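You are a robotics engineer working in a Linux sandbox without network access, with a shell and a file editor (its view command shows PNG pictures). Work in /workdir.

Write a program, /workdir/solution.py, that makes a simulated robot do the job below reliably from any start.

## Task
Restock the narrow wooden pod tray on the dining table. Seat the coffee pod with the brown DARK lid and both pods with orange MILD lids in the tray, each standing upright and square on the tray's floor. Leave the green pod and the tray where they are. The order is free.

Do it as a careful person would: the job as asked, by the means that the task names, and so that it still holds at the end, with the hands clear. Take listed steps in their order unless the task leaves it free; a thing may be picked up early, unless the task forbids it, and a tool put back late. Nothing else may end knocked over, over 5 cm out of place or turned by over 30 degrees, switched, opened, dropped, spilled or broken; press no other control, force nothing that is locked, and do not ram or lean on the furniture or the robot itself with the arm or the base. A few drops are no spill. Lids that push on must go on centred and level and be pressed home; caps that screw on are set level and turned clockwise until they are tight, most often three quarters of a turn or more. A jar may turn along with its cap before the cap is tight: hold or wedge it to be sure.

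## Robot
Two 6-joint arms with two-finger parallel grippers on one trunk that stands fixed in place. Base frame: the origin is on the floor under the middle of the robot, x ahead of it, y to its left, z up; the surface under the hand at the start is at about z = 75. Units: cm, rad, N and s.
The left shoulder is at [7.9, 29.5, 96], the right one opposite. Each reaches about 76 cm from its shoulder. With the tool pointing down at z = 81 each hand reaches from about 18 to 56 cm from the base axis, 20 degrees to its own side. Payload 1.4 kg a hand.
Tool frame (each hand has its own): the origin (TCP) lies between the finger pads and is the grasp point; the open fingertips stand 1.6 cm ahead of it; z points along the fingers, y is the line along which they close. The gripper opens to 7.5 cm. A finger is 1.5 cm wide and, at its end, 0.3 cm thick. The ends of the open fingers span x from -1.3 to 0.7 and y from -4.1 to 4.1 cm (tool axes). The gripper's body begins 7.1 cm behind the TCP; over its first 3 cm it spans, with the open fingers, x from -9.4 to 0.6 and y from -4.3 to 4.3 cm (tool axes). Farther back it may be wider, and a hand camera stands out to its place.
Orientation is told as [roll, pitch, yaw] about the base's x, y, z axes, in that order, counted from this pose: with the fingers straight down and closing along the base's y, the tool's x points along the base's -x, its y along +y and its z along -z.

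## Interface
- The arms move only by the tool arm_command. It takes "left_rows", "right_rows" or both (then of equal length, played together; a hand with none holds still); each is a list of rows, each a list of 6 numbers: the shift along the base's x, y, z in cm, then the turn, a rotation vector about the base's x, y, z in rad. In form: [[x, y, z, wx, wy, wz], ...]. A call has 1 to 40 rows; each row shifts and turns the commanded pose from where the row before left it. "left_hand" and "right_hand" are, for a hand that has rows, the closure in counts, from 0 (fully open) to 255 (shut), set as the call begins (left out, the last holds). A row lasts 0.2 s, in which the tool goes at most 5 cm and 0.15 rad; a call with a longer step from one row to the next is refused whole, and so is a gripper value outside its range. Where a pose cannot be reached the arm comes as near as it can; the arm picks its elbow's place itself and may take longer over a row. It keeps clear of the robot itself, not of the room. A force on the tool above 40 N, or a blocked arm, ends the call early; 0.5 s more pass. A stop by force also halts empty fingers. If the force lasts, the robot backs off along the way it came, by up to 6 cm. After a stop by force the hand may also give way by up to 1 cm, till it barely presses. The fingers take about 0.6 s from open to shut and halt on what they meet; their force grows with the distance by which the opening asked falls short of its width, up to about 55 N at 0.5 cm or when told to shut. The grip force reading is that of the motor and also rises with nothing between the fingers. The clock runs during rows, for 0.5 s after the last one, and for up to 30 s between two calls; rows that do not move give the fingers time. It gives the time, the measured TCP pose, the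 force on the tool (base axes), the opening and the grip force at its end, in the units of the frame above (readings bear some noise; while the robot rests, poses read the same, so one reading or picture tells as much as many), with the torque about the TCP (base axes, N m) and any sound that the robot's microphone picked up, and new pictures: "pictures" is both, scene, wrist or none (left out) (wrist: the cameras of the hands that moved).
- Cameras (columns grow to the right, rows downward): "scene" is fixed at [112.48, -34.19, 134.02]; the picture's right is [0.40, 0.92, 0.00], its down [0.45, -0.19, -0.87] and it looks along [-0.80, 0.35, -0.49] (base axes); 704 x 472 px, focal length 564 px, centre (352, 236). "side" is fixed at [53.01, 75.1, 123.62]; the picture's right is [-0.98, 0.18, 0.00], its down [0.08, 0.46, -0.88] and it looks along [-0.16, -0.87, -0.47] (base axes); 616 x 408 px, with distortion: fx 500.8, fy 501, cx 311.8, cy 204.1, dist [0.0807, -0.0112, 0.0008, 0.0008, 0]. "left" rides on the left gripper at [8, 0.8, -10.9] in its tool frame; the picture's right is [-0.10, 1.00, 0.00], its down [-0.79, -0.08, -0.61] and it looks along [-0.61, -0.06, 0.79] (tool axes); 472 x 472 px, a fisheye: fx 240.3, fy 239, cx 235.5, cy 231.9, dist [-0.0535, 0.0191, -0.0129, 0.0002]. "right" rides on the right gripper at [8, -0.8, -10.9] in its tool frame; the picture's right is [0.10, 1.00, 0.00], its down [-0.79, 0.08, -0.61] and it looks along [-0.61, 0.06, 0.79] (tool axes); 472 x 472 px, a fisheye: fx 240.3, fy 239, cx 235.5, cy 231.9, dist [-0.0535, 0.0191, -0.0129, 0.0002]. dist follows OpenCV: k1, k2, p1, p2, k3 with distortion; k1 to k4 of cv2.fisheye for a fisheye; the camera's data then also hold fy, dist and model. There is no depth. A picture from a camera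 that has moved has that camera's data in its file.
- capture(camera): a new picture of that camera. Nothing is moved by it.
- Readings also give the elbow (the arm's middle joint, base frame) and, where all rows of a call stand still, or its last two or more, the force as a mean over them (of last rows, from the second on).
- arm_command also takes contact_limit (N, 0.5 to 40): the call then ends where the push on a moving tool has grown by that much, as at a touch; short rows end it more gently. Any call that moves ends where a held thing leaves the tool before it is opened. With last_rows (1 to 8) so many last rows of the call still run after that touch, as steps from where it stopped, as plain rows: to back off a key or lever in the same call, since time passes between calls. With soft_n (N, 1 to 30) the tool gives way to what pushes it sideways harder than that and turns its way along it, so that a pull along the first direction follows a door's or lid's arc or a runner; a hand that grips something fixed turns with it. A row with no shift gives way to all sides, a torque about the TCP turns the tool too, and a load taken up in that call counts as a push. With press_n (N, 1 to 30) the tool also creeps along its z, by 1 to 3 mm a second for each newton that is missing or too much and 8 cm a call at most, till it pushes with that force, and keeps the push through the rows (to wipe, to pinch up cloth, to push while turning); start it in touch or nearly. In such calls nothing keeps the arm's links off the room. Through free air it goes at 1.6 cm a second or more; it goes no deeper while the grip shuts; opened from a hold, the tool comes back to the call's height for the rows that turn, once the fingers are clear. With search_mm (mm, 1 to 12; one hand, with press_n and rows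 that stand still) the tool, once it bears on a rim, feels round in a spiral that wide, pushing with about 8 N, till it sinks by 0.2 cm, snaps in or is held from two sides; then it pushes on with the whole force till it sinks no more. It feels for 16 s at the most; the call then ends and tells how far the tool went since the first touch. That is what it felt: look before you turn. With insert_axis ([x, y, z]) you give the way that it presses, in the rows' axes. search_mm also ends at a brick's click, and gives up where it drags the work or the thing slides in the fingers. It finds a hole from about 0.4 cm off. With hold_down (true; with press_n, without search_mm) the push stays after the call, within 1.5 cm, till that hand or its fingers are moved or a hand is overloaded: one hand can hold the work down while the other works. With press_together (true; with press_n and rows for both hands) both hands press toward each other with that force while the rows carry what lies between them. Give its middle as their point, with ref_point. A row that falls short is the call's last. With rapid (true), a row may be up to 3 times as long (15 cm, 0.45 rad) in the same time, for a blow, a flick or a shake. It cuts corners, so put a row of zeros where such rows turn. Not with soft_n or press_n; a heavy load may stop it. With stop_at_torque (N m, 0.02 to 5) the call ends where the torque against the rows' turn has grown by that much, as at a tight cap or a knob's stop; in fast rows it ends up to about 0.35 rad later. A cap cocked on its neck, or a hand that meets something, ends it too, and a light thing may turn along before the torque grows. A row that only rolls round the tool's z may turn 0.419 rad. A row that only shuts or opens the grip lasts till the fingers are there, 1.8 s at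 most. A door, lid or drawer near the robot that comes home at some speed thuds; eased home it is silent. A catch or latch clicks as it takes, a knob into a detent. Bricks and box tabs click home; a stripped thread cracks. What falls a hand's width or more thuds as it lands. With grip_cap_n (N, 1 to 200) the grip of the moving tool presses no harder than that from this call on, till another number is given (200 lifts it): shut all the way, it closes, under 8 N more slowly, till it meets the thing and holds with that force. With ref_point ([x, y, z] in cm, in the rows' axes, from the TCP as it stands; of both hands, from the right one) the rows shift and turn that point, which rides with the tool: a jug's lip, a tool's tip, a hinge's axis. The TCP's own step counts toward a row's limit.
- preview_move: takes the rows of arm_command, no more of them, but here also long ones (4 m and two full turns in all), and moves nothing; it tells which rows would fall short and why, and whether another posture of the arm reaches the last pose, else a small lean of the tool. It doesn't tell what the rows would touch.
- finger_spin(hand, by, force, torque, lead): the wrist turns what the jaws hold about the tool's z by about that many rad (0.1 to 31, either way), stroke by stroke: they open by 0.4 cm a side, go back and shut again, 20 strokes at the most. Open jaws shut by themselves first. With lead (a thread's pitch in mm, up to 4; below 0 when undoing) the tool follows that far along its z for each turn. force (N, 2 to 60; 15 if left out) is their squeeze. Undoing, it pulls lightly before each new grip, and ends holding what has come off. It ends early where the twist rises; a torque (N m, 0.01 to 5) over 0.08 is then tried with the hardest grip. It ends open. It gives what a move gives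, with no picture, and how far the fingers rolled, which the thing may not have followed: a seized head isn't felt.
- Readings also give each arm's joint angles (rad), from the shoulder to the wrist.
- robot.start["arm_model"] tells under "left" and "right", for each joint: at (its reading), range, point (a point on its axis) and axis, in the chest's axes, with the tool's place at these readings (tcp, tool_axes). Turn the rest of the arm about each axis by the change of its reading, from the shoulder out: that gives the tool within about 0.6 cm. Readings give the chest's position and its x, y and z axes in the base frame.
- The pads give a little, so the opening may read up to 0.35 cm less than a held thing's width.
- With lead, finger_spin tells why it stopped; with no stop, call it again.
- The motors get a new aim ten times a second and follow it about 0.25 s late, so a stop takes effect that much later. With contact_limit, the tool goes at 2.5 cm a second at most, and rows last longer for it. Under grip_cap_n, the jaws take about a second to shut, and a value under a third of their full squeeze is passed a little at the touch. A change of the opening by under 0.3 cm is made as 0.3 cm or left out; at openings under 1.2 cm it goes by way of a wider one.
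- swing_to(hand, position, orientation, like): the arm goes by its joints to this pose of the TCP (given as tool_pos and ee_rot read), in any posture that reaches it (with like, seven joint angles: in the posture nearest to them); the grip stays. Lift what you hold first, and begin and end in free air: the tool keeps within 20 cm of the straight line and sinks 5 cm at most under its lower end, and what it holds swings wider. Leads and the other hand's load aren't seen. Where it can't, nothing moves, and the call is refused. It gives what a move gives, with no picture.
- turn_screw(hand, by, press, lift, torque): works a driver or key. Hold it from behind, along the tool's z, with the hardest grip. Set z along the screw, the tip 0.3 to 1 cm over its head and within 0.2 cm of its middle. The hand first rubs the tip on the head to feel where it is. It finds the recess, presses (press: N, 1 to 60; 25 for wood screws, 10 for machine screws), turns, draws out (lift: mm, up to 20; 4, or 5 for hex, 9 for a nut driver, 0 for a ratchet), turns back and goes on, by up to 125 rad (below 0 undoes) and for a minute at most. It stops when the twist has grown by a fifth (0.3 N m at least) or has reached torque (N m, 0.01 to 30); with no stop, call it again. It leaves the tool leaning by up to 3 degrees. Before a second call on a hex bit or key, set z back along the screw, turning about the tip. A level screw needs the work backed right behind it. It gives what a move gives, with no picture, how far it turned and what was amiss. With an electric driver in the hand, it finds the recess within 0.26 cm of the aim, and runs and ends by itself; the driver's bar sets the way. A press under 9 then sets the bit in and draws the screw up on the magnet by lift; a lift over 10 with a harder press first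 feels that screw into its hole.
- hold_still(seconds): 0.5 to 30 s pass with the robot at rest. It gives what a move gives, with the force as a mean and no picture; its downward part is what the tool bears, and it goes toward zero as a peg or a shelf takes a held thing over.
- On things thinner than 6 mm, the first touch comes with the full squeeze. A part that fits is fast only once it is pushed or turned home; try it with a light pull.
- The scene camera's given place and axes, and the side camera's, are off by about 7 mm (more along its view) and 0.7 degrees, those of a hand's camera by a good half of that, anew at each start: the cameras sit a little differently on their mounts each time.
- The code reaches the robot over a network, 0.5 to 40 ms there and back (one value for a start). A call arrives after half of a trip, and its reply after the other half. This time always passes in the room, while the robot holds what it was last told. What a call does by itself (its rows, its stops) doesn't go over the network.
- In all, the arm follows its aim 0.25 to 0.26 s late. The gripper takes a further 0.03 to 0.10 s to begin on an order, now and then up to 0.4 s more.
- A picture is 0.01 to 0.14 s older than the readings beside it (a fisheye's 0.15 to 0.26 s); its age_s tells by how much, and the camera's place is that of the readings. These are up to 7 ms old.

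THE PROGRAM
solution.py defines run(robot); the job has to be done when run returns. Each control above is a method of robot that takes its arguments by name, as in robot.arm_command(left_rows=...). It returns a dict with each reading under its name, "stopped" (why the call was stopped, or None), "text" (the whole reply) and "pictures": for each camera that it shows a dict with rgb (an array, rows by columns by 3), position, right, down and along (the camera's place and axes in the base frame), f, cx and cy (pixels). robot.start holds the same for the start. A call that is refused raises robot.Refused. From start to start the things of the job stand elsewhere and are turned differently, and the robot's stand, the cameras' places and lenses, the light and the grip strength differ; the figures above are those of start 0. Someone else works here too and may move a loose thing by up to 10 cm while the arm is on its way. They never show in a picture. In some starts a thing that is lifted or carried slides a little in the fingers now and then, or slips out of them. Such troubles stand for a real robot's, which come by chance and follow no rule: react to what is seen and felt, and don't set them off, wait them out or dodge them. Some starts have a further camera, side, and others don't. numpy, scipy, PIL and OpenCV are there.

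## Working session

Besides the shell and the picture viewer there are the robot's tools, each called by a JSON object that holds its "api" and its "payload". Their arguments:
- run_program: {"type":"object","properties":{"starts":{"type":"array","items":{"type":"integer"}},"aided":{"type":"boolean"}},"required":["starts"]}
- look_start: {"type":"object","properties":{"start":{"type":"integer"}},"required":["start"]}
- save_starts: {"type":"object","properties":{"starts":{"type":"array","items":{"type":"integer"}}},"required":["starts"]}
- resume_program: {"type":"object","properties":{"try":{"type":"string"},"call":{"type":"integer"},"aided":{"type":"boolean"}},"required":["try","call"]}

Start 0 reads:
clock: 0.0
left_tool_pos: [33.44, 21.19, 95.23]
left_ee_rot: [0.007, -0.005, 0.0]
left_force: [0.4, 0.6, 0.0]
left_torque: [-0.03, 0.01, -0.03]
left_gripper_width: 7.49
left_gripper_force: 0.0
left_joint angles: [0.276, 0.223, 0.0, 1.684, 1.23, 1.58, 0.274]
left_elbow: [13.51, 27.89, 121.71]
right_tool_pos: [28.76, -42.59, 99.34]
right_ee_rot: [-0.014, 0.0, -0.002]
right_force: [0.4, 0.4, 0.4]
right_torque: [0.02, 0.0, -0.02]
right_gripper_width: 7.49
right_gripper_force: 0.0
right_joint angles: [-0.428, 0.098, 0.0, 1.669, 1.368, 1.585, -0.426]
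right_elbow: [10.2, -31.9, 122.29]
chest position: [-0.0, -0.01, 95.99]
chest axes: [[1.0, 0.0004, 0.0], [-0.0004, 1.0, 0.0], [0.0, 0.0, 1.0]]
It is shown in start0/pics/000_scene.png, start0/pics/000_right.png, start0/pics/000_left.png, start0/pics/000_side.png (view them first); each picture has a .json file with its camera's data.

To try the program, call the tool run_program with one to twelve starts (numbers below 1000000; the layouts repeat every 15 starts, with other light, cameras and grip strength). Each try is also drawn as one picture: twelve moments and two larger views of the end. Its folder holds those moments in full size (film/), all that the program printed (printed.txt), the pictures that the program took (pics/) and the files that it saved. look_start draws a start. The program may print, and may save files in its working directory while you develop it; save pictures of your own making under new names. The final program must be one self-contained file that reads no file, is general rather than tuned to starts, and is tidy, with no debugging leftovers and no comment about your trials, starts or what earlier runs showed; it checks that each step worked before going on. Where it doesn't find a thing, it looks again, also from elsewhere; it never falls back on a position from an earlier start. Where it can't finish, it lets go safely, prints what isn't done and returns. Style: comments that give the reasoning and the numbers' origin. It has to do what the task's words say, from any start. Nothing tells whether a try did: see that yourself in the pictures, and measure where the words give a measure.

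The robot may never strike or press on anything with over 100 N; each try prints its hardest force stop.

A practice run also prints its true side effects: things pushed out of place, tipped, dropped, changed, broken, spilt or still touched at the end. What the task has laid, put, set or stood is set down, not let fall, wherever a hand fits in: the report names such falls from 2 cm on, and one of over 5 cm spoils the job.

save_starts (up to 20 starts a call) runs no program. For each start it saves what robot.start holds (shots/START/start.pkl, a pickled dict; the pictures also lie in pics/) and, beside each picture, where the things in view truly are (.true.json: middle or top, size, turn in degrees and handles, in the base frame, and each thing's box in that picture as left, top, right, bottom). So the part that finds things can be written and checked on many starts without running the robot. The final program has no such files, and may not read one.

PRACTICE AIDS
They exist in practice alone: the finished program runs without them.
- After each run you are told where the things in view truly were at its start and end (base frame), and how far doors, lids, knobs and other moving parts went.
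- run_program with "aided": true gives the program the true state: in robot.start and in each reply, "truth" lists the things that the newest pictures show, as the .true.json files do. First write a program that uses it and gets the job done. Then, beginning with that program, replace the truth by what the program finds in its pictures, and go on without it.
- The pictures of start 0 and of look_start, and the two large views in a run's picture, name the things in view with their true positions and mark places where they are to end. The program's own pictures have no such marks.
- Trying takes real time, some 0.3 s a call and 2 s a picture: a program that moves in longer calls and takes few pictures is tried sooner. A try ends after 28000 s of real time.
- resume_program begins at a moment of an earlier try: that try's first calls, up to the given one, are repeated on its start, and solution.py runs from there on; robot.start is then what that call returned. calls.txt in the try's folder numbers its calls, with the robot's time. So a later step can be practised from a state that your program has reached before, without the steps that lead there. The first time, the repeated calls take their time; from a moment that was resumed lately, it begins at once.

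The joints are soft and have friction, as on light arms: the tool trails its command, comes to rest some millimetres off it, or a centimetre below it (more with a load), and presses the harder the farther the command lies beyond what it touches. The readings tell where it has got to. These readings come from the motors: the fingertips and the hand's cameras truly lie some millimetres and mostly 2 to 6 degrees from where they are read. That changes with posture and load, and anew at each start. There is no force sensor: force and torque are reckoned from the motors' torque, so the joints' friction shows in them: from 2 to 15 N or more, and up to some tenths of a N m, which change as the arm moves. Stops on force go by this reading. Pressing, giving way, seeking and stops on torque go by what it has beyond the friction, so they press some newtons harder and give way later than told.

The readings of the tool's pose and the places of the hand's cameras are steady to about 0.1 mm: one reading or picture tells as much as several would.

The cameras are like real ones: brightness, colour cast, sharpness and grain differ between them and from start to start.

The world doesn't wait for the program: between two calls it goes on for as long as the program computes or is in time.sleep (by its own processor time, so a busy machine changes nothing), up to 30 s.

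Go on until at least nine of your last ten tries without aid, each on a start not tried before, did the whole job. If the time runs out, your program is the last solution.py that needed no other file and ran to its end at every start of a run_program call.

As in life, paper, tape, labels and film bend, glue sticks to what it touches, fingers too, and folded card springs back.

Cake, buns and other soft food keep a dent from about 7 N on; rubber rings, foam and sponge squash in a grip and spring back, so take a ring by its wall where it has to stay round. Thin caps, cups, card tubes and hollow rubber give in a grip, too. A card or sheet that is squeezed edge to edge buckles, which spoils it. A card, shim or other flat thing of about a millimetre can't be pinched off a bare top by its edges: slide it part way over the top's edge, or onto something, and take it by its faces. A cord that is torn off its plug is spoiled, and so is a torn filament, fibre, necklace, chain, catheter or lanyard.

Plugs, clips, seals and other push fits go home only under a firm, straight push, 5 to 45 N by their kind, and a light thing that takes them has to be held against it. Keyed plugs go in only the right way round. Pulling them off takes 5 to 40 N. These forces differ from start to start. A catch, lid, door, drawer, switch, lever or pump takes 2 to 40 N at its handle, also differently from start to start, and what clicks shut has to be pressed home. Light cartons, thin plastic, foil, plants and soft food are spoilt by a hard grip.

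```bash
cd /workdir; ls -laR . | head -50; for f in start0/pics/*.json; do echo $f; cat $f; echo; done; nproc; free -g; python3 -c "import cv2, numpy, scipy; print(cv2.__version__, numpy.__version__, scipy.__version__)"; pip list 2>/dev/null
```

```text
.:
total 16
drwxr-xr-x  4 agent agent 4096 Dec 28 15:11 .
drwxr-xr-x 22 root  root  4096 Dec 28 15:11 ..
drwxr-xr-x  2 agent agent 4096 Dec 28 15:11 pics
drwxr-xr-x  3 agent agent 4096 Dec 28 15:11 start0

./pics:
total 8
drwxr-xr-x 2 agent agent 4096 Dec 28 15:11 .
drwxr-xr-x 4 agent agent 4096 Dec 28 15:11 ..

./start0:
total 12
drwxr-xr-x 3 agent agent 4096 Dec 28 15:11 .
drwxr-xr-x 4 agent agent 4096 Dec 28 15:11 ..
drwxr-xr-x 2 agent agent 4096 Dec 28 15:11 pics

./start0/pics:
total 1444
drwxr-xr-x 2 agent agent   4096 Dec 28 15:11 .
drwxr-xr-x 3 agent agent   4096 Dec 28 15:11 ..
-rw-r--r-- 1 agent agent    274 Jan  1  1970 000_left.json
-rw-r--r-- 1 agent agent 314078 Jan  1  1970 000_left.png
-rw-r--r-- 1 agent agent    275 Jan  1  1970 000_right.json
-rw-r--r-- 1 agent agent 339667 Jan  1  1970 000_right.png
-rw-r--r-- 1 agent agent    195 Jan  1  1970 000_scene.json
-rw-r--r-- 1 agent agent 426516 Jan  1  1970 000_scene.png
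-rw-r--r-- 1 agent agent    272 Jan  1  1970 000_side.json
-rw-r--r-- 1 agent agent 366291 Jan  1  1970 000_side.png
start0/pics/000_left.json
{"position": [25.28, 21.81, 106.02], "right": [0.0978, 0.9951, 0.0075], "down": [0.7837, -0.0816, 0.6158], "along": [0.6134, -0.0544, -0.7879], "f": 240.3, "cx": 235.5, "cy": 231.9, "fy": 239.0, "dist": [-0.0535, 0.0191, -0.0129, 0.0002], "model": "fisheye", "age_s": 0.195}
start0/pics/000_right.json
{"position": [20.76, -43.17, 110.32], "right": [-0.0954, 0.9953, -0.0146], "down": [0.7872, 0.0843, 0.6109], "along": [0.6093, 0.0468, -0.7915], "f": 240.3, "cx": 235.5, "cy": 231.9, "fy": 239.0, "dist": [-0.0535, 0.0191, -0.0129, 0.0002], "model": "fisheye", "age_s": 0.222}
start0/pics/000_scene.json
{"position": [112.48, -34.19, 134.02], "right": [0.3969, 0.9179, 0.0], "down": [0.447, -0.1933, -0.8734], "along": [-0.8017, 0.3467, -0.487], "f": 563.6, "cx": 352.0, "cy": 236.0, "age_s": 0.032}
start0/pics/000_side.json
{"position": [53.01, 75.1, 123.62], "right": [-0.984, 0.1782, 0.0], "down": [0.0841, 0.4646, -0.8815], "along": [-0.1571, -0.8674, -0.4721], "f": 500.8, "cx": 311.8, "cy": 204.1, "fy": 501.0, "dist": [0.0807, -0.0112, 0.0008, 0.0008, 0], "model": "radial", "age_s": 0.026}
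2
               total        used        free      shared  buff/cache   available
Mem:               3           0           3           0           0           3
Swap:              0           0           0
4.12.0 2.3.5 1.16.1
```

View /workdir/start0/pics/000_scene.png

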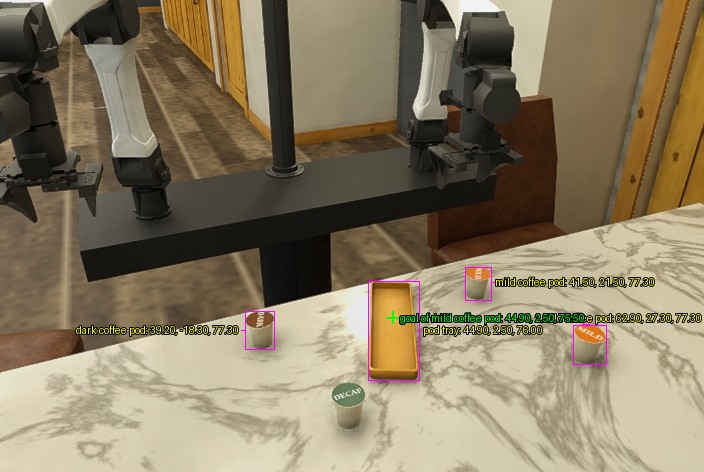

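View /workdir/start0/pics/000_right.png

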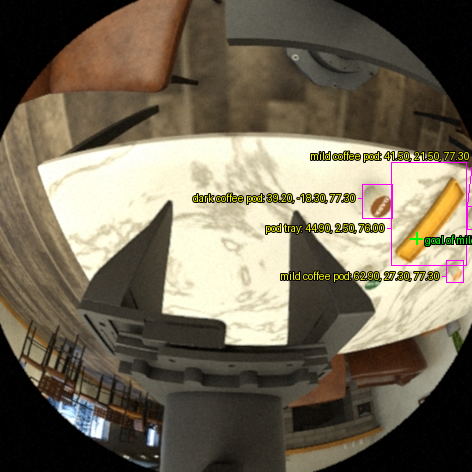

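View /workdir/start0/pics/000_left.png

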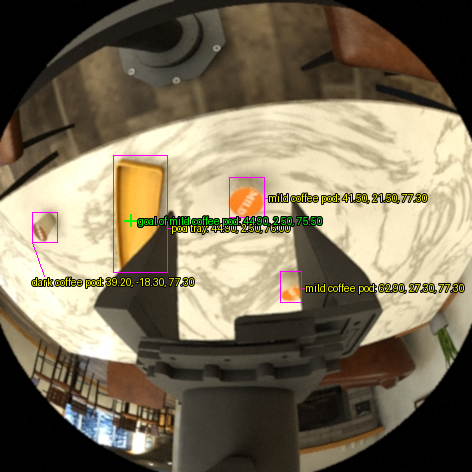

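View /workdir/start0/pics/000_side.png

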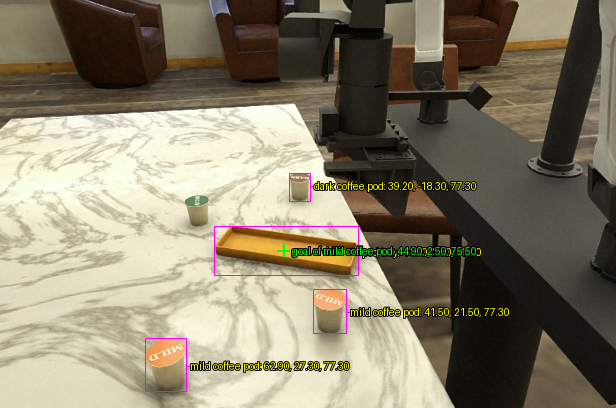

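{"api": "save_starts", "payload": {"starts": [0,1,2,3,4,5,6,7,8,9,10,11,12,13,14,15,16,17,18,19]}}

```text
shots/0: start.pkl, pics/000_scene.true.json, pics/000_right.true.json, pics/000_left.true.json, pics/000_side.true.json
shots/1: start.pkl, pics/000_scene.true.json, pics/000_right.true.json, pics/000_left.true.json, pics/000_side.true.json
shots/2: start.pkl, pics/000_scene.true.json, pics/000_right.true.json, pics/000_left.true.json, pics/000_side.true.json
shots/3: start.pkl, pics/000_scene.true.json, pics/000_right.true.json, pics/000_left.true.json, pics/000_side.true.json
shots/4: start.pkl, pics/000_scene.true.json, pics/000_right.true.json, pics/000_left.true.json, pics/000_side.true.json
shots/5: start.pkl, pics/000_scene.true.json, pics/000_right.true.json, pics/000_left.true.json, pics/000_side.true.json
shots/6: start.pkl, pics/000_scene.true.json, pics/000_right.true.json, pics/000_left.true.json, pics/000_side.true.json
shots/7: start.pkl, pics/000_scene.true.json, pics/000_right.true.json, pics/000_left.true.json, pics/000_side.true.json
shots/8: start.pkl, pics/000_scene.true.json, pics/000_right.true.json, pics/000_left.true.json, pics/000_side.true.json
shots/9: start.pkl, pics/000_scene.true.json, pics/000_right.true.json, pics/000_left.true.json, pics/000_side.true.json
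shots/10: start.pkl, pics/000_scene.true.json, pics/000_right.true.json, pics/000_left.true.json, pics/000_side.true.json
shots/11: start.pkl, pics/000_scene.true.json, pics/000_right.true.json, pics/000_left.true.json, pics/000_side.true.json
shots/12: start.pkl, pics/000_scene.true.json, pics/000_right.true.json, pics/000_left.true.json, pics/000_side.true.json
shots/13: start.pkl, pics/000_scene.true.json, pics/000_right.true.json, pics/000_left.true.json, pics/000_side.true.json
shots/14: start.pkl, pics/000_scene.true.json, pics/000_right.true.json, pics/000_left.true.json, pics/000_side.true.json
shots/15: start.pkl, pics/000_scene.true.json, pics/000_right.true.json, pics/000_left.true.json, pics/000_side.true.json
shots/16: start.pkl, pics/000_scene.true.json, pics/000_right.true.json, pics/000_left.true.json, pics/000_side.true.json
shots/17: start.pkl, pics/000_scene.true.json, pics/000_right.true.json, pics/000_left.true.json, pics/000_side.true.json
shots/18: start.pkl, pics/000_scene.true.json, pics/000_right.true.json, pics/000_left.true.json, pics/000_side.true.json
shots/19: start.pkl, pics/000_scene.true.json, pics/000_right.true.json, pics/000_left.true.json, pics/000_side.true.json
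```

```bash
cd /workdir; ls -R shots/0; cat shots/0/pics/000_scene.true.json; echo; python3 -c "
import pickle, numpy as np
d=pickle.load(open('shots/0/start.pkl','rb'))
def show(d,ind=0):
    for k,v in d.items():
        if isinstance(v,dict):
            print(' '*ind,k); show(v,ind+2)
        elif isinstance(v,np.ndarray): print(' '*ind,k,v.shape,v.dtype)
        else: print(' '*ind,k,repr(v))
show(d)
"
```

```text
shots/0:
pics
start.pkl

shots/0/pics:
000_left.json
000_left.png
000_left.true.json
000_right.json
000_right.png
000_right.true.json
000_scene.json
000_scene.png
000_scene.true.json
000_side.json
000_side.png
000_side.true.json
{"time_s": 0.0, "things": [{"name": "dark coffee pod", "centre": [39.2, -18.3, 77.3], "size": [4.6, 4.6, 4.6], "yaw": -20.0, "tilt": 0, "foot_top_z": [75.0, 79.6], "box": [245, 311, 274, 349]}, {"name": "pod tray", "top": [44.9, 2.5, 75.5], "size": [22.6, 6.1], "yaw": -26.0}, {"name": "mild coffee pod", "centre": [41.5, 21.5, 77.3], "size": [4.6, 4.6, 4.6], "yaw": -37.0, "tilt": 0, "foot_top_z": [75.0, 79.6], "box": [465, 267, 491, 300]}, {"name": "mild coffee pod", "centre": [62.9, 27.3, 77.3], "size": [4.6, 4.6, 4.6], "yaw": 20.0, "tilt": 0, "foot_top_z": [75.0, 79.6], "box": [573, 325, 606, 364]}, {"name": "pod tray", "centre": [44.9, 2.5, 76.0], "size": [24.0, 7.5, 2.0], "yaw": -26.0, "tilt": 0, "foot_top_z": [75.0, 77.0], "box": [368, 281, 419, 380]}]}
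 stopped None
 text 'clock: 0.0\nleft_tool_pos: [33.44, 21.19, 95.23]\nleft_ee_rot: [0.007, -0.005, 0.0]\nleft_force: [0.4, 0.6, 0.0]\nleft_torque: [-0.03, 0.01, -0.03]\nleft_gripper_width: 7.49\nleft_gripper_force: 0.0\nleft_joint angles: [0.276, 0.223, 0.0, 1.684, 1.23, 1.58, 0.274]\nleft_elbow: [13.51, 27.89, 121.71]\nright_tool_pos: [28.76, -42.59, 99.34]\nright_ee_rot: [-0.014, 0.0, -0.002]\nright_force: [0.4, 0.4, 0.4]\nright_torque: [0.02, 0.0, -0.02]\nright_gripper_width: 7.49\nright_gripper_force: 0.0\nright_joint angles: [-0.428, 0.098, 0.0, 1.669, 1.368, 1.585, -0.426]\nright_elbow: [10.2, -31.9, 122.29]\nchest position: [-0.0, -0.01, 95.99]\nchest axes: [[1.0, 0.0004, 0.0], [-0.0004, 1.0, 0.0], [0.0, 0.0, 1.0]]'
 clock 0.0
 left_tool_pos [33.44, 21.19, 95.23]
 left_ee_rot [0.007, -0.005, 0.0]
 left_force [0.4, 0.6, 0.0]
 left_torque [-0.03, 0.01, -0.03]
 left_gripper_width 7.49
 left_gripper_force 0.0
 left_joint angles [0.276, 0.223, 0.0, 1.684, 1.23, 1.58, 0.274]
 left_elbow [13.51, 27.89, 121.71]
 right_tool_pos [28.76, -42.59, 99.34]
 right_ee_rot [-0.014, 0.0, -0.002]
 right_force [0.4, 0.4, 0.4]
 right_torque [0.02, 0.0, -0.02]
 right_gripper_width 7.49
 right_gripper_force 0.0
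 right_joint angles [-0.428, 0.098, 0.0, 1.669, 1.368, 1.585, -0.426]
 right_elbow [10.2, -31.9, 122.29]
 chest position [-0.0, -0.01, 95.99]
 chest axes [[1.0, 0.0004, 0.0], [-0.0004, 1.0, 0.0], [0.0, 0.0, 1.0]]
 pictures
   scene
     position (3,) float64
     right (3,) float64
     down (3,) float64
     along (3,) float64
     f 563.6
     cx 352.0
     cy 236.0
     age_s 0.032
     rgb (472, 704, 3) uint8
   right
     position (3,) float64
     right (3,) float64
     down (3,) float64
     along (3,) float64
     f 240.3
     cx 235.5
     cy 231.9
     fy 239.0
     dist (4,) float64
     model 'fisheye'
     age_s 0.222
     rgb (472, 472, 3) uint8
   left
     position (3,) float64
     right (3,) float64
     down (3,) float64
     along (3,) float64
     f 240.3
     cx 235.5
     cy 231.9
     fy 239.0
     dist (4,) float64
     model 'fisheye'
     age_s 0.195
     rgb (472, 472, 3) uint8
   side
     position (3,) float64
     right (3,) float64
     down (3,) float64
     along (3,) float64
     f 500.8
     cx 311.8
     cy 204.1
     fy 501.0
     dist (5,) float64
     model 'radial'
     age_s 0.026
     rgb (408, 616, 3) uint8
 arm_model
   left
     at [0.27506, 0.22358, 0.0, 1.68494, 1.22976, 1.57917, 0.27402]
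     range [[-2.58309, 3.01942], [-1.53589, 2.05949], [0.0, 0.0], [0.03491, 3.05433], [-1.53589, 1.53589], [0.03491, 3.10669], [-2.05949, 2.05949]]
     point [[6.0, 30.0, -4.09], [7.92, 29.45, 0.0], [7.92, 29.45, 0.0], [13.56, 27.86, 25.74], [37.72, 21.04, 23.28], [41.54, 19.97, 15.9], [37.76, 21.07, 12.35]]
     axis [[0.0, 0.0, -1.0], [0.2717, 0.9624, 0.0], [0.0, 0.0, 0.0], [0.2717, 0.9624, 0.0], [0.2717, 0.9624, 0.0], [0.9624, -0.2717, 0.0032], [-0.0054, -0.0073, 1.0]]
     slides [False, False, False, False, False, False, False]
     tcp [33.43, 21.17, -0.77]
     tool_axes [[-1.0, 0.001, -0.0054], [0.001, 1.0, 0.0073], [0.0054, 0.0073, -1.0]]
   right
     at [-0.42778, 0.09844, 0.0, 1.66923, 1.36834, 1.58406, -0.42551]
     range [[-2.58309, 3.01942], [-1.53589, 2.05949], [0.0, 0.0], [0.03491, 3.05433], [-1.53589, 1.53589], [0.03491, 3.10669], [-2.05949, 2.05949]]
     point [[6.0, -30.0, -4.09], [7.82, -30.83, 0.0], [7.82, -30.83, 0.0], [10.18, -31.9, 26.27], [33.11, -42.36, 27.36], [36.74, -44.02, 19.99], [33.15, -42.43, 16.44]]
     axis [[0.0, 0.0, 1.0], [0.4149, 0.9099, 0.0], [0.0, 0.0, 0.0], [0.4149, 0.9099, 0.0], [0.4149, 0.9099, 0.0], [-0.9099, 0.4149, -0.0057], [-0.0003, -0.0144, -0.9999]]
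     slides [False, False, False, False, False, False, False]
     tcp [28.74, -42.61, 3.34]
     tool_axes [[-1.0, 0.0023, 0.0003], [0.0023, 0.9999, -0.0144], [-0.0003, -0.0144, -0.9999]]
```

```bash
cd /workdir; mkdir -p dev; cat > dev/summ.py <<'E'
import pickle, json, glob, numpy as np, cv2
ims=[]
for s in range(20):
    d=pickle.load(open(f'shots/{s}/start.pkl','rb'))
    th={}
    for f in glob.glob(f'shots/{s}/pics/*.true.json'):
        for t in json.load(open(f))['things']:
            key=(t['name'],tuple(t.get('centre',t.get('top'))))
            th[key]=t
    print(s,list(d['pictures']),d['left_tool_pos'],d['right_tool_pos'],d['chest position'], d['pictures']['scene']['position'],d['pictures']['scene']['f'],d['pictures']['scene']['rgb'].shape)
    for k,t in sorted(th.items()): print('    ',k,t['size'],t['yaw'])
    im=d['pictures']['scene']['rgb'][:,:,::-1].copy()
    im=cv2.resize(im,(528,354),interpolation=cv2.INTER_AREA)
    cv2.putText(im,str(s),(5,25),0,0.9,(0,255,255),2)
    ims.append(im)
cv2.imwrite('dev/m0.png',np.vstack([np.hstack(ims[i:i+3]) for i in range(0,9,3)]))
cv2.imwrite('dev/m1.png',np.vstack([np.hstack(ims[i:i+3]) for i in range(9,18,3)]))
E
python3 dev/summ.py
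```

```text
0 ['scene', 'right', 'left', 'side'] [33.44, 21.19, 95.23] [28.76, -42.59, 99.34] [-0.0, -0.01, 95.99] [112.48 -34.19 134.02] 563.6 (472, 704, 3)
     ('dark coffee pod', (39.2, -18.3, 77.3)) [4.6, 4.6, 4.6] -20.0
     ('mild coffee pod', (41.5, 21.5, 77.3)) [4.6, 4.6, 4.6] -37.0
     ('mild coffee pod', (62.9, 27.3, 77.3)) [4.6, 4.6, 4.6] 20.0
     ('pod tray', (44.9, 2.5, 75.5)) [22.6, 6.1] -26.0
     ('pod tray', (44.9, 2.5, 76.0)) [24.0, 7.5, 2.0] -26.0
1 ['scene', 'right', 'left', 'side'] [30.71, 12.71, 101.13] [35.49, -16.69, 95.24] [-0.01, -0.03, 96.02] [ 89.3   -9.61 149.92] 587.0 (472, 704, 3)
     ('dark coffee pod', (35.0, -27.9, 77.3)) [4.6, 4.6, 4.6] 159.0
     ('decaf coffee pod', (46.7, -18.0, 77.3)) [4.6, 4.6, 4.6] 90.0
     ('mild coffee pod', (35.3, 16.8, 77.3)) [4.6, 4.6, 4.6] 88.0
     ('mild coffee pod', (55.7, 13.4, 77.3)) [4.6, 4.6, 4.6] -61.0
     ('pod tray', (44.7, 2.8, 75.5)) [22.6, 6.1] -83.0
     ('pod tray', (44.7, 2.8, 76.0)) [24.0, 7.5, 2.0] -83.0
2 ['scene', 'right', 'left', 'side'] [32.15, 8.87, 95.36] [33.75, -20.23, 95.21] [0.01, -0.01, 96.0] [ 50.52  57.69 129.06] 632.6 (472, 704, 3)
     ('dark coffee pod', (46.1, -19.3, 77.3)) [4.6, 4.6, 4.6] -151.0
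     ('decaf coffee pod', (60.0, -23.6, 77.3)) [4.6, 4.6, 4.6] 90.0
     ('mild coffee pod', (44.8, 8.6, 77.3)) [4.6, 4.6, 4.6] -21.0
     ('mild coffee pod', (61.1, 8.1, 77.3)) [4.6, 4.6, 4.6] -127.0
     ('pod tray', (49.7, -5.0, 75.5)) [22.6, 6.1] -171.0
     ('pod tray', (49.7, -5.0, 76.0)) [24.0, 7.5, 2.0] -171.0
3 ['scene', 'right', 'left', 'side'] [31.39, 11.63, 95.25] [31.65, -10.06, 95.24] [-0.01, -0.01, 95.98] [ 75.83  37.46 148.24] 563.3 (472, 704, 3)
     ('dark coffee pod', (32.2, -23.2, 77.3)) [4.6, 4.6, 4.6] -86.0
     ('decaf coffee pod', (45.1, -18.0, 77.3)) [4.6, 4.6, 4.6] 90.0
     ('mild coffee pod', (42.3, 23.0, 77.3)) [4.6, 4.6, 4.6] 14.0
     ('mild coffee pod', (44.3, 9.7, 77.3)) [4.6, 4.6, 4.6] -85.0
     ('pod tray', (44.1, -2.2, 75.5)) [22.6, 6.1] 157.0
     ('pod tray', (44.1, -2.2, 76.0)) [24.0, 7.5, 2.0] 157.0
4 ['scene', 'right', 'left', 'side'] [32.92, 21.81, 95.23] [27.72, -44.12, 99.32] [0.01, -0.0, 96.0] [ 73.62 -70.36 139.78] 648.4 (472, 704, 3)
     ('dark coffee pod', (42.5, -18.0, 77.3)) [4.6, 4.6, 4.6] 16.0
     ('decaf coffee pod', (55.0, -21.8, 77.3)) [4.6, 4.6, 4.6] 90.0
     ('mild coffee pod', (41.0, 21.7, 77.3)) [4.6, 4.6, 4.6] -178.0
     ('mild coffee pod', (61.6, 15.4, 77.3)) [4.6, 4.6, 4.6] -149.0
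     ('pod tray', (40.3, -0.2, 75.5)) [22.6, 6.1] -47.0
     ('pod tray', (40.3, -0.2, 76.0)) [24.0, 7.5, 2.0] -47.0
5 ['scene', 'right', 'left', 'side'] [31.42, 10.67, 95.35] [24.21, -48.53, 97.69] [-0.01, -0.0, 96.0] [101.02 -55.95 141.53] 596.5 (472, 704, 3)
     ('dark coffee pod', (59.7, -31.8, 77.3)) [4.6, 4.6, 4.6] -43.0
     ('mild coffee pod', (65.1, 13.1, 77.3)) [4.6, 4.6, 4.6] -134.0
     ('mild coffee pod', (65.6, 4.8, 77.3)) [4.6, 4.6, 4.6] 131.0
     ('pod tray', (49.3, -14.5, 75.5)) [22.6, 6.1] 51.0
     ('pod tray', (49.3, -14.5, 76.0)) [24.0, 7.5, 2.0] 51.0
6 ['scene', 'right', 'left', 'side'] [29.85, 25.63, 95.16] [27.04, -4.27, 98.42] [-0.0, 0.01, 96.0] [ 74.79  45.41 157.15] 475.1 (472, 704, 3)
     ('dark coffee pod', (25.7, -14.9, 77.3)) [4.6, 4.6, 4.6] -43.0
     ('decaf coffee pod', (50.0, -11.5, 77.3)) [4.6, 4.6, 4.6] 90.0
     ('mild coffee pod', (36.1, 16.0, 77.3)) [4.6, 4.6, 4.6] -82.0
     ('mild coffee pod', (49.8, 34.8, 77.3)) [4.6, 4.6, 4.6] -49.0
     ('pod tray', (54.4, 5.9, 75.5)) [22.6, 6.1] -96.0
     ('pod tray', (54.4, 5.9, 76.0)) [24.0, 7.5, 2.0] -96.0
7 ['scene', 'right', 'left', 'side'] [30.6, 25.24, 99.41] [30.31, -38.9, 94.98] [0.01, 0.0, 96.0] [104.82 -29.8  132.3 ] 630.1 (472, 704, 3)
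     ('dark coffee pod', (42.8, -3.8, 77.3)) [4.6, 4.6, 4.6] -132.0
     ('decaf coffee pod', (55.0, -7.6, 77.3)) [4.6, 4.6, 4.6] 90.0
     ('mild coffee pod', (33.4, 34.1, 77.3)) [4.6, 4.6, 4.6] -93.0
     ('mild coffee pod', (48.9, 17.9, 77.3)) [4.6, 4.6, 4.6] 47.0
     ('pod tray', (58.7, 15.0, 75.5)) [22.6, 6.1] 94.0
     ('pod tray', (58.7, 15.0, 76.0)) [24.0, 7.5, 2.0] 94.0
8 ['scene', 'right', 'left', 'side'] [30.55, 13.25, 99.5] [26.65, -45.99, 100.39] [-0.0, 0.02, 95.99] [104.31   3.51 153.17] 648.4 (472, 704, 3)
     ('dark coffee pod', (55.0, -22.4, 77.3)) [4.6, 4.6, 4.6] -19.0
     ('mild coffee pod', (62.1, 21.2, 77.3)) [4.6, 4.6, 4.6] 53.0
     ('mild coffee pod', (63.5, 9.5, 77.3)) [4.6, 4.6, 4.6] -102.0
     ('pod tray', (52.2, -3.6, 75.5)) [22.6, 6.1] 162.0
     ('pod tray', (52.2, -3.6, 76.0)) [24.0, 7.5, 2.0] 162.0
9 ['scene', 'right', 'left', 'side'] [25.74, 8.58, 98.6] [32.69, -21.92, 99.86] [0.0, 0.0, 95.99] [ 93.09  60.74 164.62] 648.4 (472, 704, 3)
     ('dark coffee pod', (41.2, -26.7, 77.3)) [4.6, 4.6, 4.6] -87.0
     ('decaf coffee pod', (55.0, -29.9, 77.3)) [4.6, 4.6, 4.6] 90.0
     ('mild coffee pod', (35.5, -4.2, 77.3)) [4.6, 4.6, 4.6] -168.0
     ('mild coffee pod', (47.5, 14.8, 77.3)) [4.6, 4.6, 4.6] -179.0
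     ('pod tray', (59.6, -3.5, 75.5)) [22.6, 6.1] 76.0
     ('pod tray', (59.6, -3.5, 76.0)) [24.0, 7.5, 2.0] 76.0
10 ['scene', 'right', 'left', 'side'] [26.24, 6.99, 99.9] [30.54, -13.43, 97.36] [-0.01, -0.01, 96.02] [ 55.35 -50.58 151.65] 647.8 (472, 704, 3)
     ('dark coffee pod', (37.3, -17.6, 77.3)) [4.6, 4.6, 4.6] 21.0
     ('decaf coffee pod', (60.0, -26.5, 77.3)) [4.6, 4.6, 4.6] 90.0
     ('mild coffee pod', (48.4, 14.1, 77.3)) [4.6, 4.6, 4.6] 155.0
     ('mild coffee pod', (66.5, -3.1, 77.3)) [4.6, 4.6, 4.6] 59.0
     ('pod tray', (47.7, -9.1, 75.5)) [22.6, 6.1] 180.0
     ('pod tray', (47.7, -9.1, 76.0)) [24.0, 7.5, 2.0] 180.0
11 ['scene', 'right', 'left', 'side'] [26.83, 5.56, 95.26] [32.34, -27.41, 95.26] [-0.01, -0.02, 96.0] [ 59.95  36.63 149.28] 495.2 (472, 704, 3)
     ('dark coffee pod', (26.2, -33.0, 77.3)) [4.6, 4.6, 4.6] -50.0
     ('decaf coffee pod', (50.0, -32.5, 77.3)) [4.6, 4.6, 4.6] 90.0
     ('mild coffee pod', (41.7, -2.4, 77.3)) [4.6, 4.6, 4.6] 20.0
     ('mild coffee pod', (55.5, 7.9, 77.3)) [4.6, 4.6, 4.6] 111.0
     ('pod tray', (38.9, -14.1, 75.5)) [22.6, 6.1] 5.0
     ('pod tray', (38.9, -14.1, 76.0)) [24.0, 7.5, 2.0] 5.0
12 ['scene', 'right', 'left', 'side'] [35.12, 17.39, 95.32] [33.67, -51.11, 95.37] [-0.0, -0.01, 96.02] [ 73.73 -78.54 136.4 ] 648.4 (472, 704, 3)
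     ('dark coffee pod', (36.4, -18.1, 77.3)) [4.6, 4.6, 4.6] 76.0
     ('decaf coffee pod', (55.0, -19.4, 77.3)) [4.6, 4.6, 4.6] 90.0
     ('mild coffee pod', (42.0, 9.5, 77.3)) [4.6, 4.6, 4.6] -147.0
     ('mild coffee pod', (56.5, 20.6, 77.3)) [4.6, 4.6, 4.6] 135.0
     ('pod tray', (42.2, -3.7, 75.5)) [22.6, 6.1] 18.0
     ('pod tray', (42.2, -3.7, 76.0)) [24.0, 7.5, 2.0] 18.0
13 ['scene', 'right', 'left', 'side'] [32.71, 22.25, 95.24] [28.01, -44.06, 95.06] [0.01, -0.01, 96.0] [ 84.3    5.57 152.61] 579.3 (472, 704, 3)
     ('dark coffee pod', (35.6, -18.2, 77.3)) [4.6, 4.6, 4.6] -46.0
     ('decaf coffee pod', (55.0, -18.0, 77.3)) [4.6, 4.6, 4.6] 90.0
     ('mild coffee pod', (30.3, 12.2, 77.3)) [4.6, 4.6, 4.6] 109.0
     ('mild coffee pod', (44.5, 21.5, 77.3)) [4.6, 4.6, 4.6] -167.0
     ('pod tray', (42.3, 1.3, 75.5)) [22.6, 6.1] -2.0
     ('pod tray', (42.3, 1.3, 76.0)) [24.0, 7.5, 2.0] -2.0
14 ['scene', 'right', 'left', 'side'] [33.73, 20.9, 98.32] [32.25, -8.64, 95.36] [0.0, 0.01, 95.99] [ 84.71 -33.85 149.96] 544.4 (472, 704, 3)
     ('dark coffee pod', (46.5, -29.1, 77.3)) [4.6, 4.6, 4.6] 109.0
     ('decaf coffee pod', (57.4, -18.0, 77.3)) [4.6, 4.6, 4.6] 90.0
     ('mild coffee pod', (40.3, 17.6, 77.3)) [4.6, 4.6, 4.6] -53.0
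     ('mild coffee pod', (57.2, 20.1, 77.3)) [4.6, 4.6, 4.6] -22.0
     ('pod tray', (53.1, 1.0, 75.5)) [22.6, 6.1] 22.0
     ('pod tray', (53.1, 1.0, 76.0)) [24.0, 7.5, 2.0] 22.0
15 ['scene', 'right', 'left', 'side'] [29.54, 15.42, 101.85] [26.67, -4.98, 95.29] [0.01, 0.01, 96.0] [ 72.81 -34.91 157.95] 585.3 (472, 704, 3)
     ('dark coffee pod', (39.2, -18.3, 77.3)) [4.6, 4.6, 4.6] -20.0
     ('decaf coffee pod', (60.0, -11.8, 77.3)) [4.6, 4.6, 4.6] 90.0
     ('mild coffee pod', (41.5, 21.5, 77.3)) [4.6, 4.6, 4.6] -37.0
     ('mild coffee pod', (62.9, 27.3, 77.3)) [4.6, 4.6, 4.6] 20.0
     ('pod tray', (44.9, 2.5, 75.5)) [22.6, 6.1] -26.0
     ('pod tray', (44.9, 2.5, 76.0)) [24.0, 7.5, 2.0] -26.0
16 ['scene', 'right', 'left', 'side'] [30.26, 13.8, 99.05] [31.47, -10.66, 95.28] [-0.0, 0.0, 96.01] [ 87.36 -22.16 149.55] 632.0 (472, 704, 3)
     ('dark coffee pod', (35.0, -27.9, 77.3)) [4.6, 4.6, 4.6] 159.0
     ('decaf coffee pod', (46.7, -18.0, 77.3)) [4.6, 4.6, 4.6] 90.0
     ('mild coffee pod', (35.3, 16.8, 77.3)) [4.6, 4.6, 4.6] 88.0
     ('mild coffee pod', (55.7, 13.4, 77.3)) [4.6, 4.6, 4.6] -61.0
     ('pod tray', (44.7, 2.8, 75.5)) [22.6, 6.1] -83.0
     ('pod tray', (44.7, 2.8, 76.0)) [24.0, 7.5, 2.0] -83.0
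17 ['scene', 'right', 'left', 'side'] [35.76, 17.1, 95.36] [25.73, -47.21, 101.32] [-0.01, -0.02, 96.01] [ 94.92 -37.29 150.91] 618.0 (472, 704, 3)
     ('dark coffee pod', (46.1, -19.3, 77.3)) [4.6, 4.6, 4.6] -151.0
     ('mild coffee pod', (44.8, 8.6, 77.3)) [4.6, 4.6, 4.6] -21.0
     ('mild coffee pod', (61.1, 8.1, 77.3)) [4.6, 4.6, 4.6] -127.0
     ('pod tray', (49.7, -5.0, 75.5)) [22.6, 6.1] -171.0
     ('pod tray', (49.7, -5.0, 76.0)) [24.0, 7.5, 2.0] -171.0
18 ['scene', 'right', 'left', 'side'] [30.39, 13.42, 100.67] [31.18, -11.84, 95.24] [-0.0, 0.0, 96.0] [ 55.54  56.05 145.05] 648.4 (472, 704, 3)
     ('dark coffee pod', (32.2, -23.2, 77.3)) [4.6, 4.6, 4.6] -86.0
     ('decaf coffee pod', (45.1, -18.0, 77.3)) [4.6, 4.6, 4.6] 90.0
     ('mild coffee pod', (42.3, 23.0, 77.3)) [4.6, 4.6, 4.6] 14.0
     ('mild coffee pod', (44.3, 9.7, 77.3)) [4.6, 4.6, 4.6] -85.0
     ('pod tray', (44.1, -2.2, 75.5)) [22.6, 6.1] 157.0
     ('pod tray', (44.1, -2.2, 76.0)) [24.0, 7.5, 2.0] 157.0
19 ['scene', 'right', 'left', 'side'] [34.75, 18.51, 95.27] [27.83, -44.37, 95.02] [0.01, -0.0, 96.01] [106.39 -37.91 135.34] 615.5 (472, 704, 3)
     ('dark coffee pod', (42.5, -18.0, 77.3)) [4.6, 4.6, 4.6] 16.0
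     ('decaf coffee pod', (55.0, -21.8, 77.3)) [4.6, 4.6, 4.6] 90.0
     ('mild coffee pod', (41.0, 21.7, 77.3)) [4.6, 4.6, 4.6] -178.0
     ('mild coffee pod', (61.6, 15.4, 77.3)) [4.6, 4.6, 4.6] -149.0
     ('pod tray', (40.3, -0.2, 75.5)) [22.6, 6.1] -47.0
     ('pod tray', (40.3, -0.2, 76.0)) [24.0, 7.5, 2.0] -47.0
```

View /workdir/dev/m0.png

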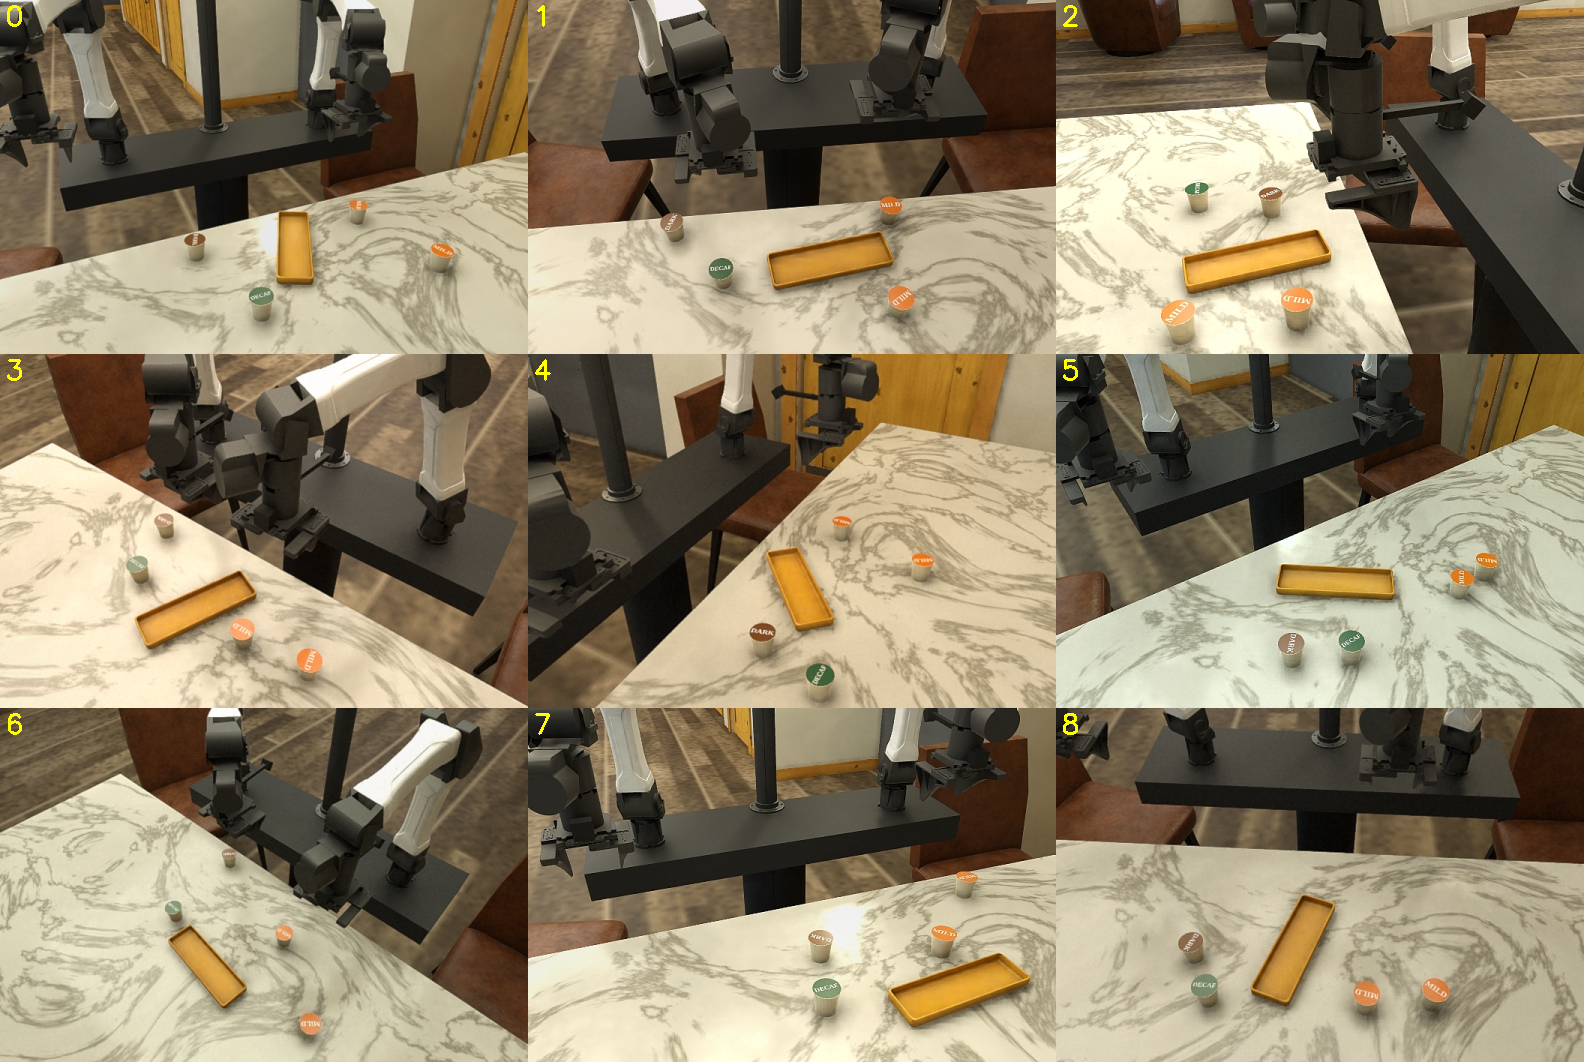

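View /workdir/dev/m1.png

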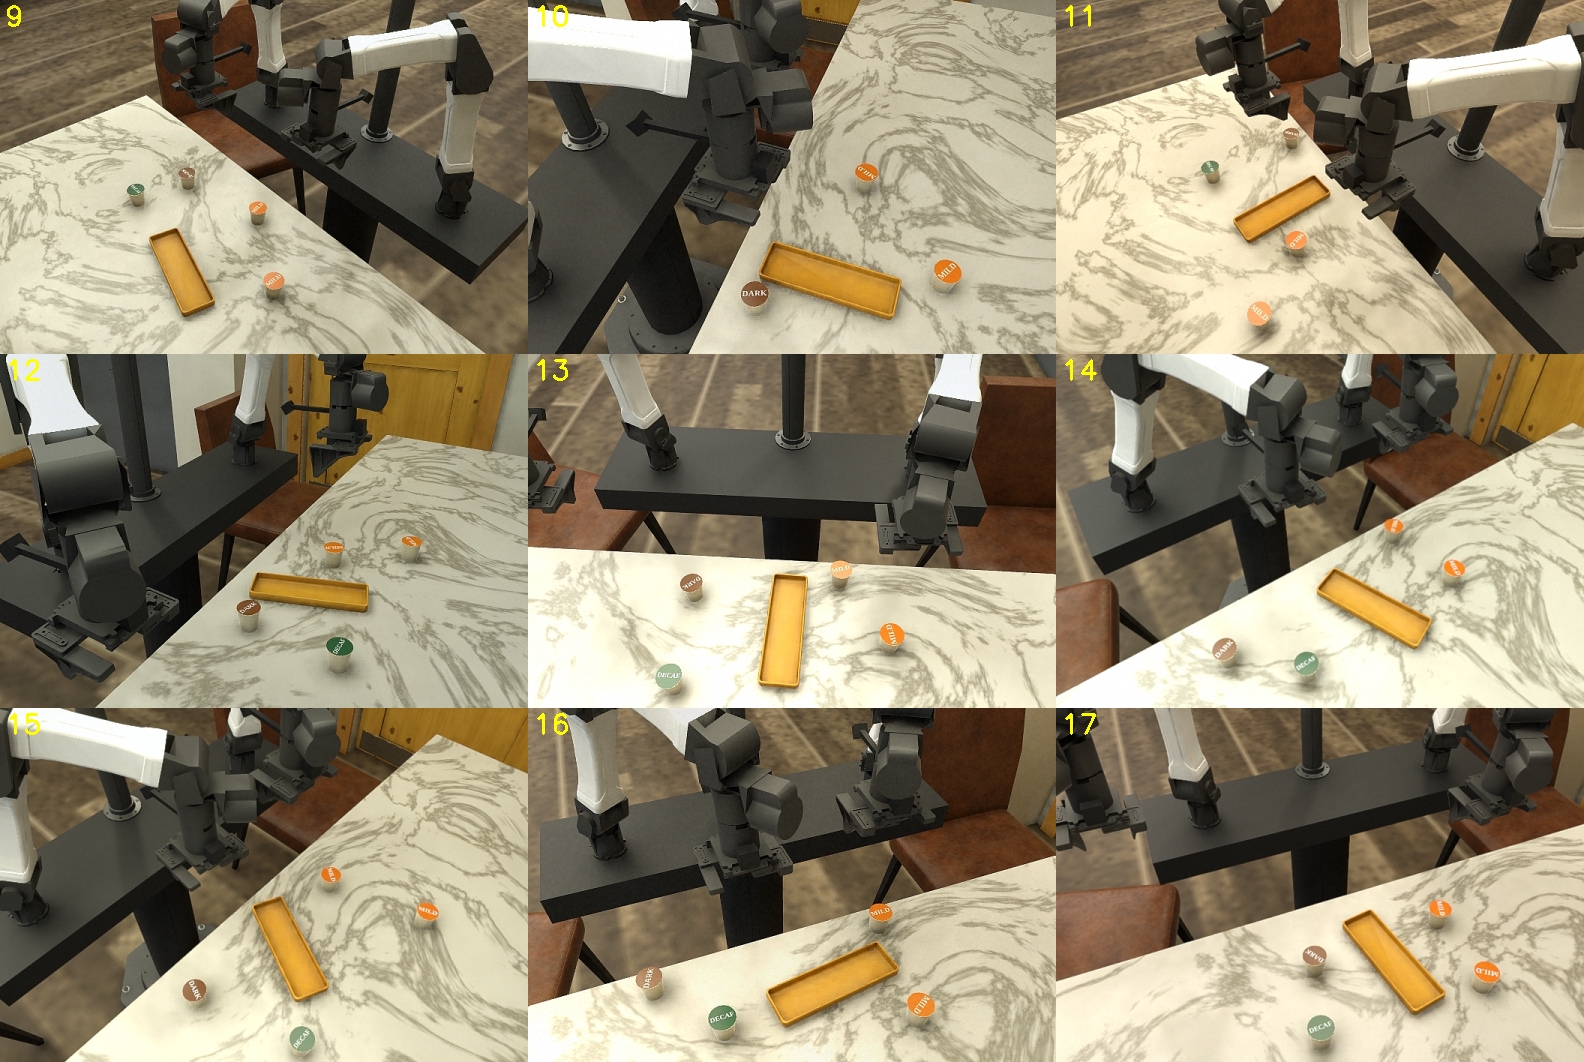

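```bash
cd /workdir; cat > dev/m2.py <<'E'
import pickle, json, glob, numpy as np, cv2
ims=[]
for s,c in [(1,'left'),(2,'right'),(3,'left'),(5,'right'),(7,'left'),(13,'left')]:
    d=pickle.load(open(f'shots/{s}/start.pkl','rb'))
    im=d['pictures'][c]['rgb'][:,:,::-1].copy()
    cv2.putText(im,f'{s}{c}',(5,25),0,0.9,(0,255,255),2)
    ims.append(im)
cv2.imwrite('dev/m0.png',np.vstack([np.hstack(ims[i:i+3]) for i in range(0,6,3)]))
d=pickle.load(open(f'shots/2/start.pkl','rb'))
im=d['pictures']['scene']['rgb'][:,:,::-1]
cv2.imwrite('dev/m1.png',cv2.resize(im,None,fx=2,fy=2,interpolation=cv2.INTER_CUBIC))
for s in range(20):
    d=pickle.load(open(f'shots/{s}/start.pkl','rb'))
    print(s,[(c,p['f'],p['cx'],p['cy'],p.get('dist'),p['rgb'].shape[:2]) for c,p in d['pictures'].items() if c in('left',)], d['pictures']['side']['position'],d['pictures']['side']['f'], d['pictures']['scene'].get('dist'))
E
python3 dev/m2.py
```

```text
0 [('left', 240.3, 235.5, 231.9, array([-0.0535,  0.0191, -0.0129,  0.0002]), (472, 472))] [ 53.01  75.1  123.62] 500.8 None
1 [('left', 240.3, 235.5, 231.9, array([-0.0535,  0.0191, -0.0129,  0.0002]), (472, 472))] [119.04  68.48 113.65] 537.9 None
2 [('left', 240.3, 235.5, 231.9, array([-0.0535,  0.0191, -0.0129,  0.0002]), (472, 472))] [ 93.44 -49.   121.73] 531.9 None
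3 [('left', 240.3, 235.5, 231.9, array([-0.0535,  0.0191, -0.0129,  0.0002]), (472, 472))] [ 12.57  76.78 108.13] 537.9 None
4 [('left', 240.3, 235.5, 231.9, array([-0.0535,  0.0191, -0.0129,  0.0002]), (472, 472))] [ 46.26  70.13 115.96] 537.9 None
5 [('left', 240.3, 235.5, 231.9, array([-0.0535,  0.0191, -0.0129,  0.0002]), (472, 472))] [135.55  55.74 124.6 ] 537.9 None
6 [('left', 240.3, 235.5, 231.9, array([-0.0535,  0.0191, -0.0129,  0.0002]), (472, 472))] [ 77.74 -60.67 114.64] 537.9 None
7 [('left', 240.3, 235.5, 231.9, array([-0.0535,  0.0191, -0.0129,  0.0002]), (472, 472))] [110.67 -91.   117.86] 537.9 None
8 [('left', 240.3, 235.5, 231.9, array([-0.0535,  0.0191, -0.0129,  0.0002]), (472, 472))] [ 87.65 -83.14 108.3 ] 537.9 None
9 [('left', 240.3, 235.5, 231.9, array([-0.0535,  0.0191, -0.0129,  0.0002]), (472, 472))] [  3.25 -70.63 117.31] 537.9 None
10 [('left', 240.3, 235.5, 231.9, array([-0.0535,  0.0191, -0.0129,  0.0002]), (472, 472))] [ 99.32  45.98 113.28] 537.9 None
11 [('left', 240.3, 235.5, 231.9, array([-0.0535,  0.0191, -0.0129,  0.0002]), (472, 472))] [113.74  59.88 127.22] 537.9 None
12 [('left', 240.3, 235.5, 231.9, array([-0.0535,  0.0191, -0.0129,  0.0002]), (472, 472))] [146.19 -49.82 130.16] 537.9 None
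13 [('left', 240.3, 235.5, 231.9, array([-0.0535,  0.0191, -0.0129,  0.0002]), (472, 472))] [ 69.58 -78.81 115.18] 537.9 None
14 [('left', 240.3, 235.5, 231.9, array([-0.0535,  0.0191, -0.0129,  0.0002]), (472, 472))] [115.72   6.79 110.34] 537.9 None
15 [('left', 240.3, 235.5, 231.9, array([-0.0535,  0.0191, -0.0129,  0.0002]), (472, 472))] [118.61 -12.8  113.45] 537.9 None
16 [('left', 240.3, 235.5, 231.9, array([-0.0535,  0.0191, -0.0129,  0.0002]), (472, 472))] [ 18.73 -82.21 108.51] 537.9 None
17 [('left', 240.3, 235.5, 231.9, array([-0.0535,  0.0191, -0.0129,  0.0002]), (472, 472))] [ 72.77 -89.51 107.8 ] 537.9 None
18 [('left', 240.3, 235.5, 231.9, array([-0.0535,  0.0191, -0.0129,  0.0002]), (472, 472))] [  0.52 103.11 134.56] 537.9 None
19 [('left', 240.3, 235.5, 231.9, array([-0.0535,  0.0191, -0.0129,  0.0002]), (472, 472))] [ 104.95 -107.7   112.1 ] 537.9 None
```

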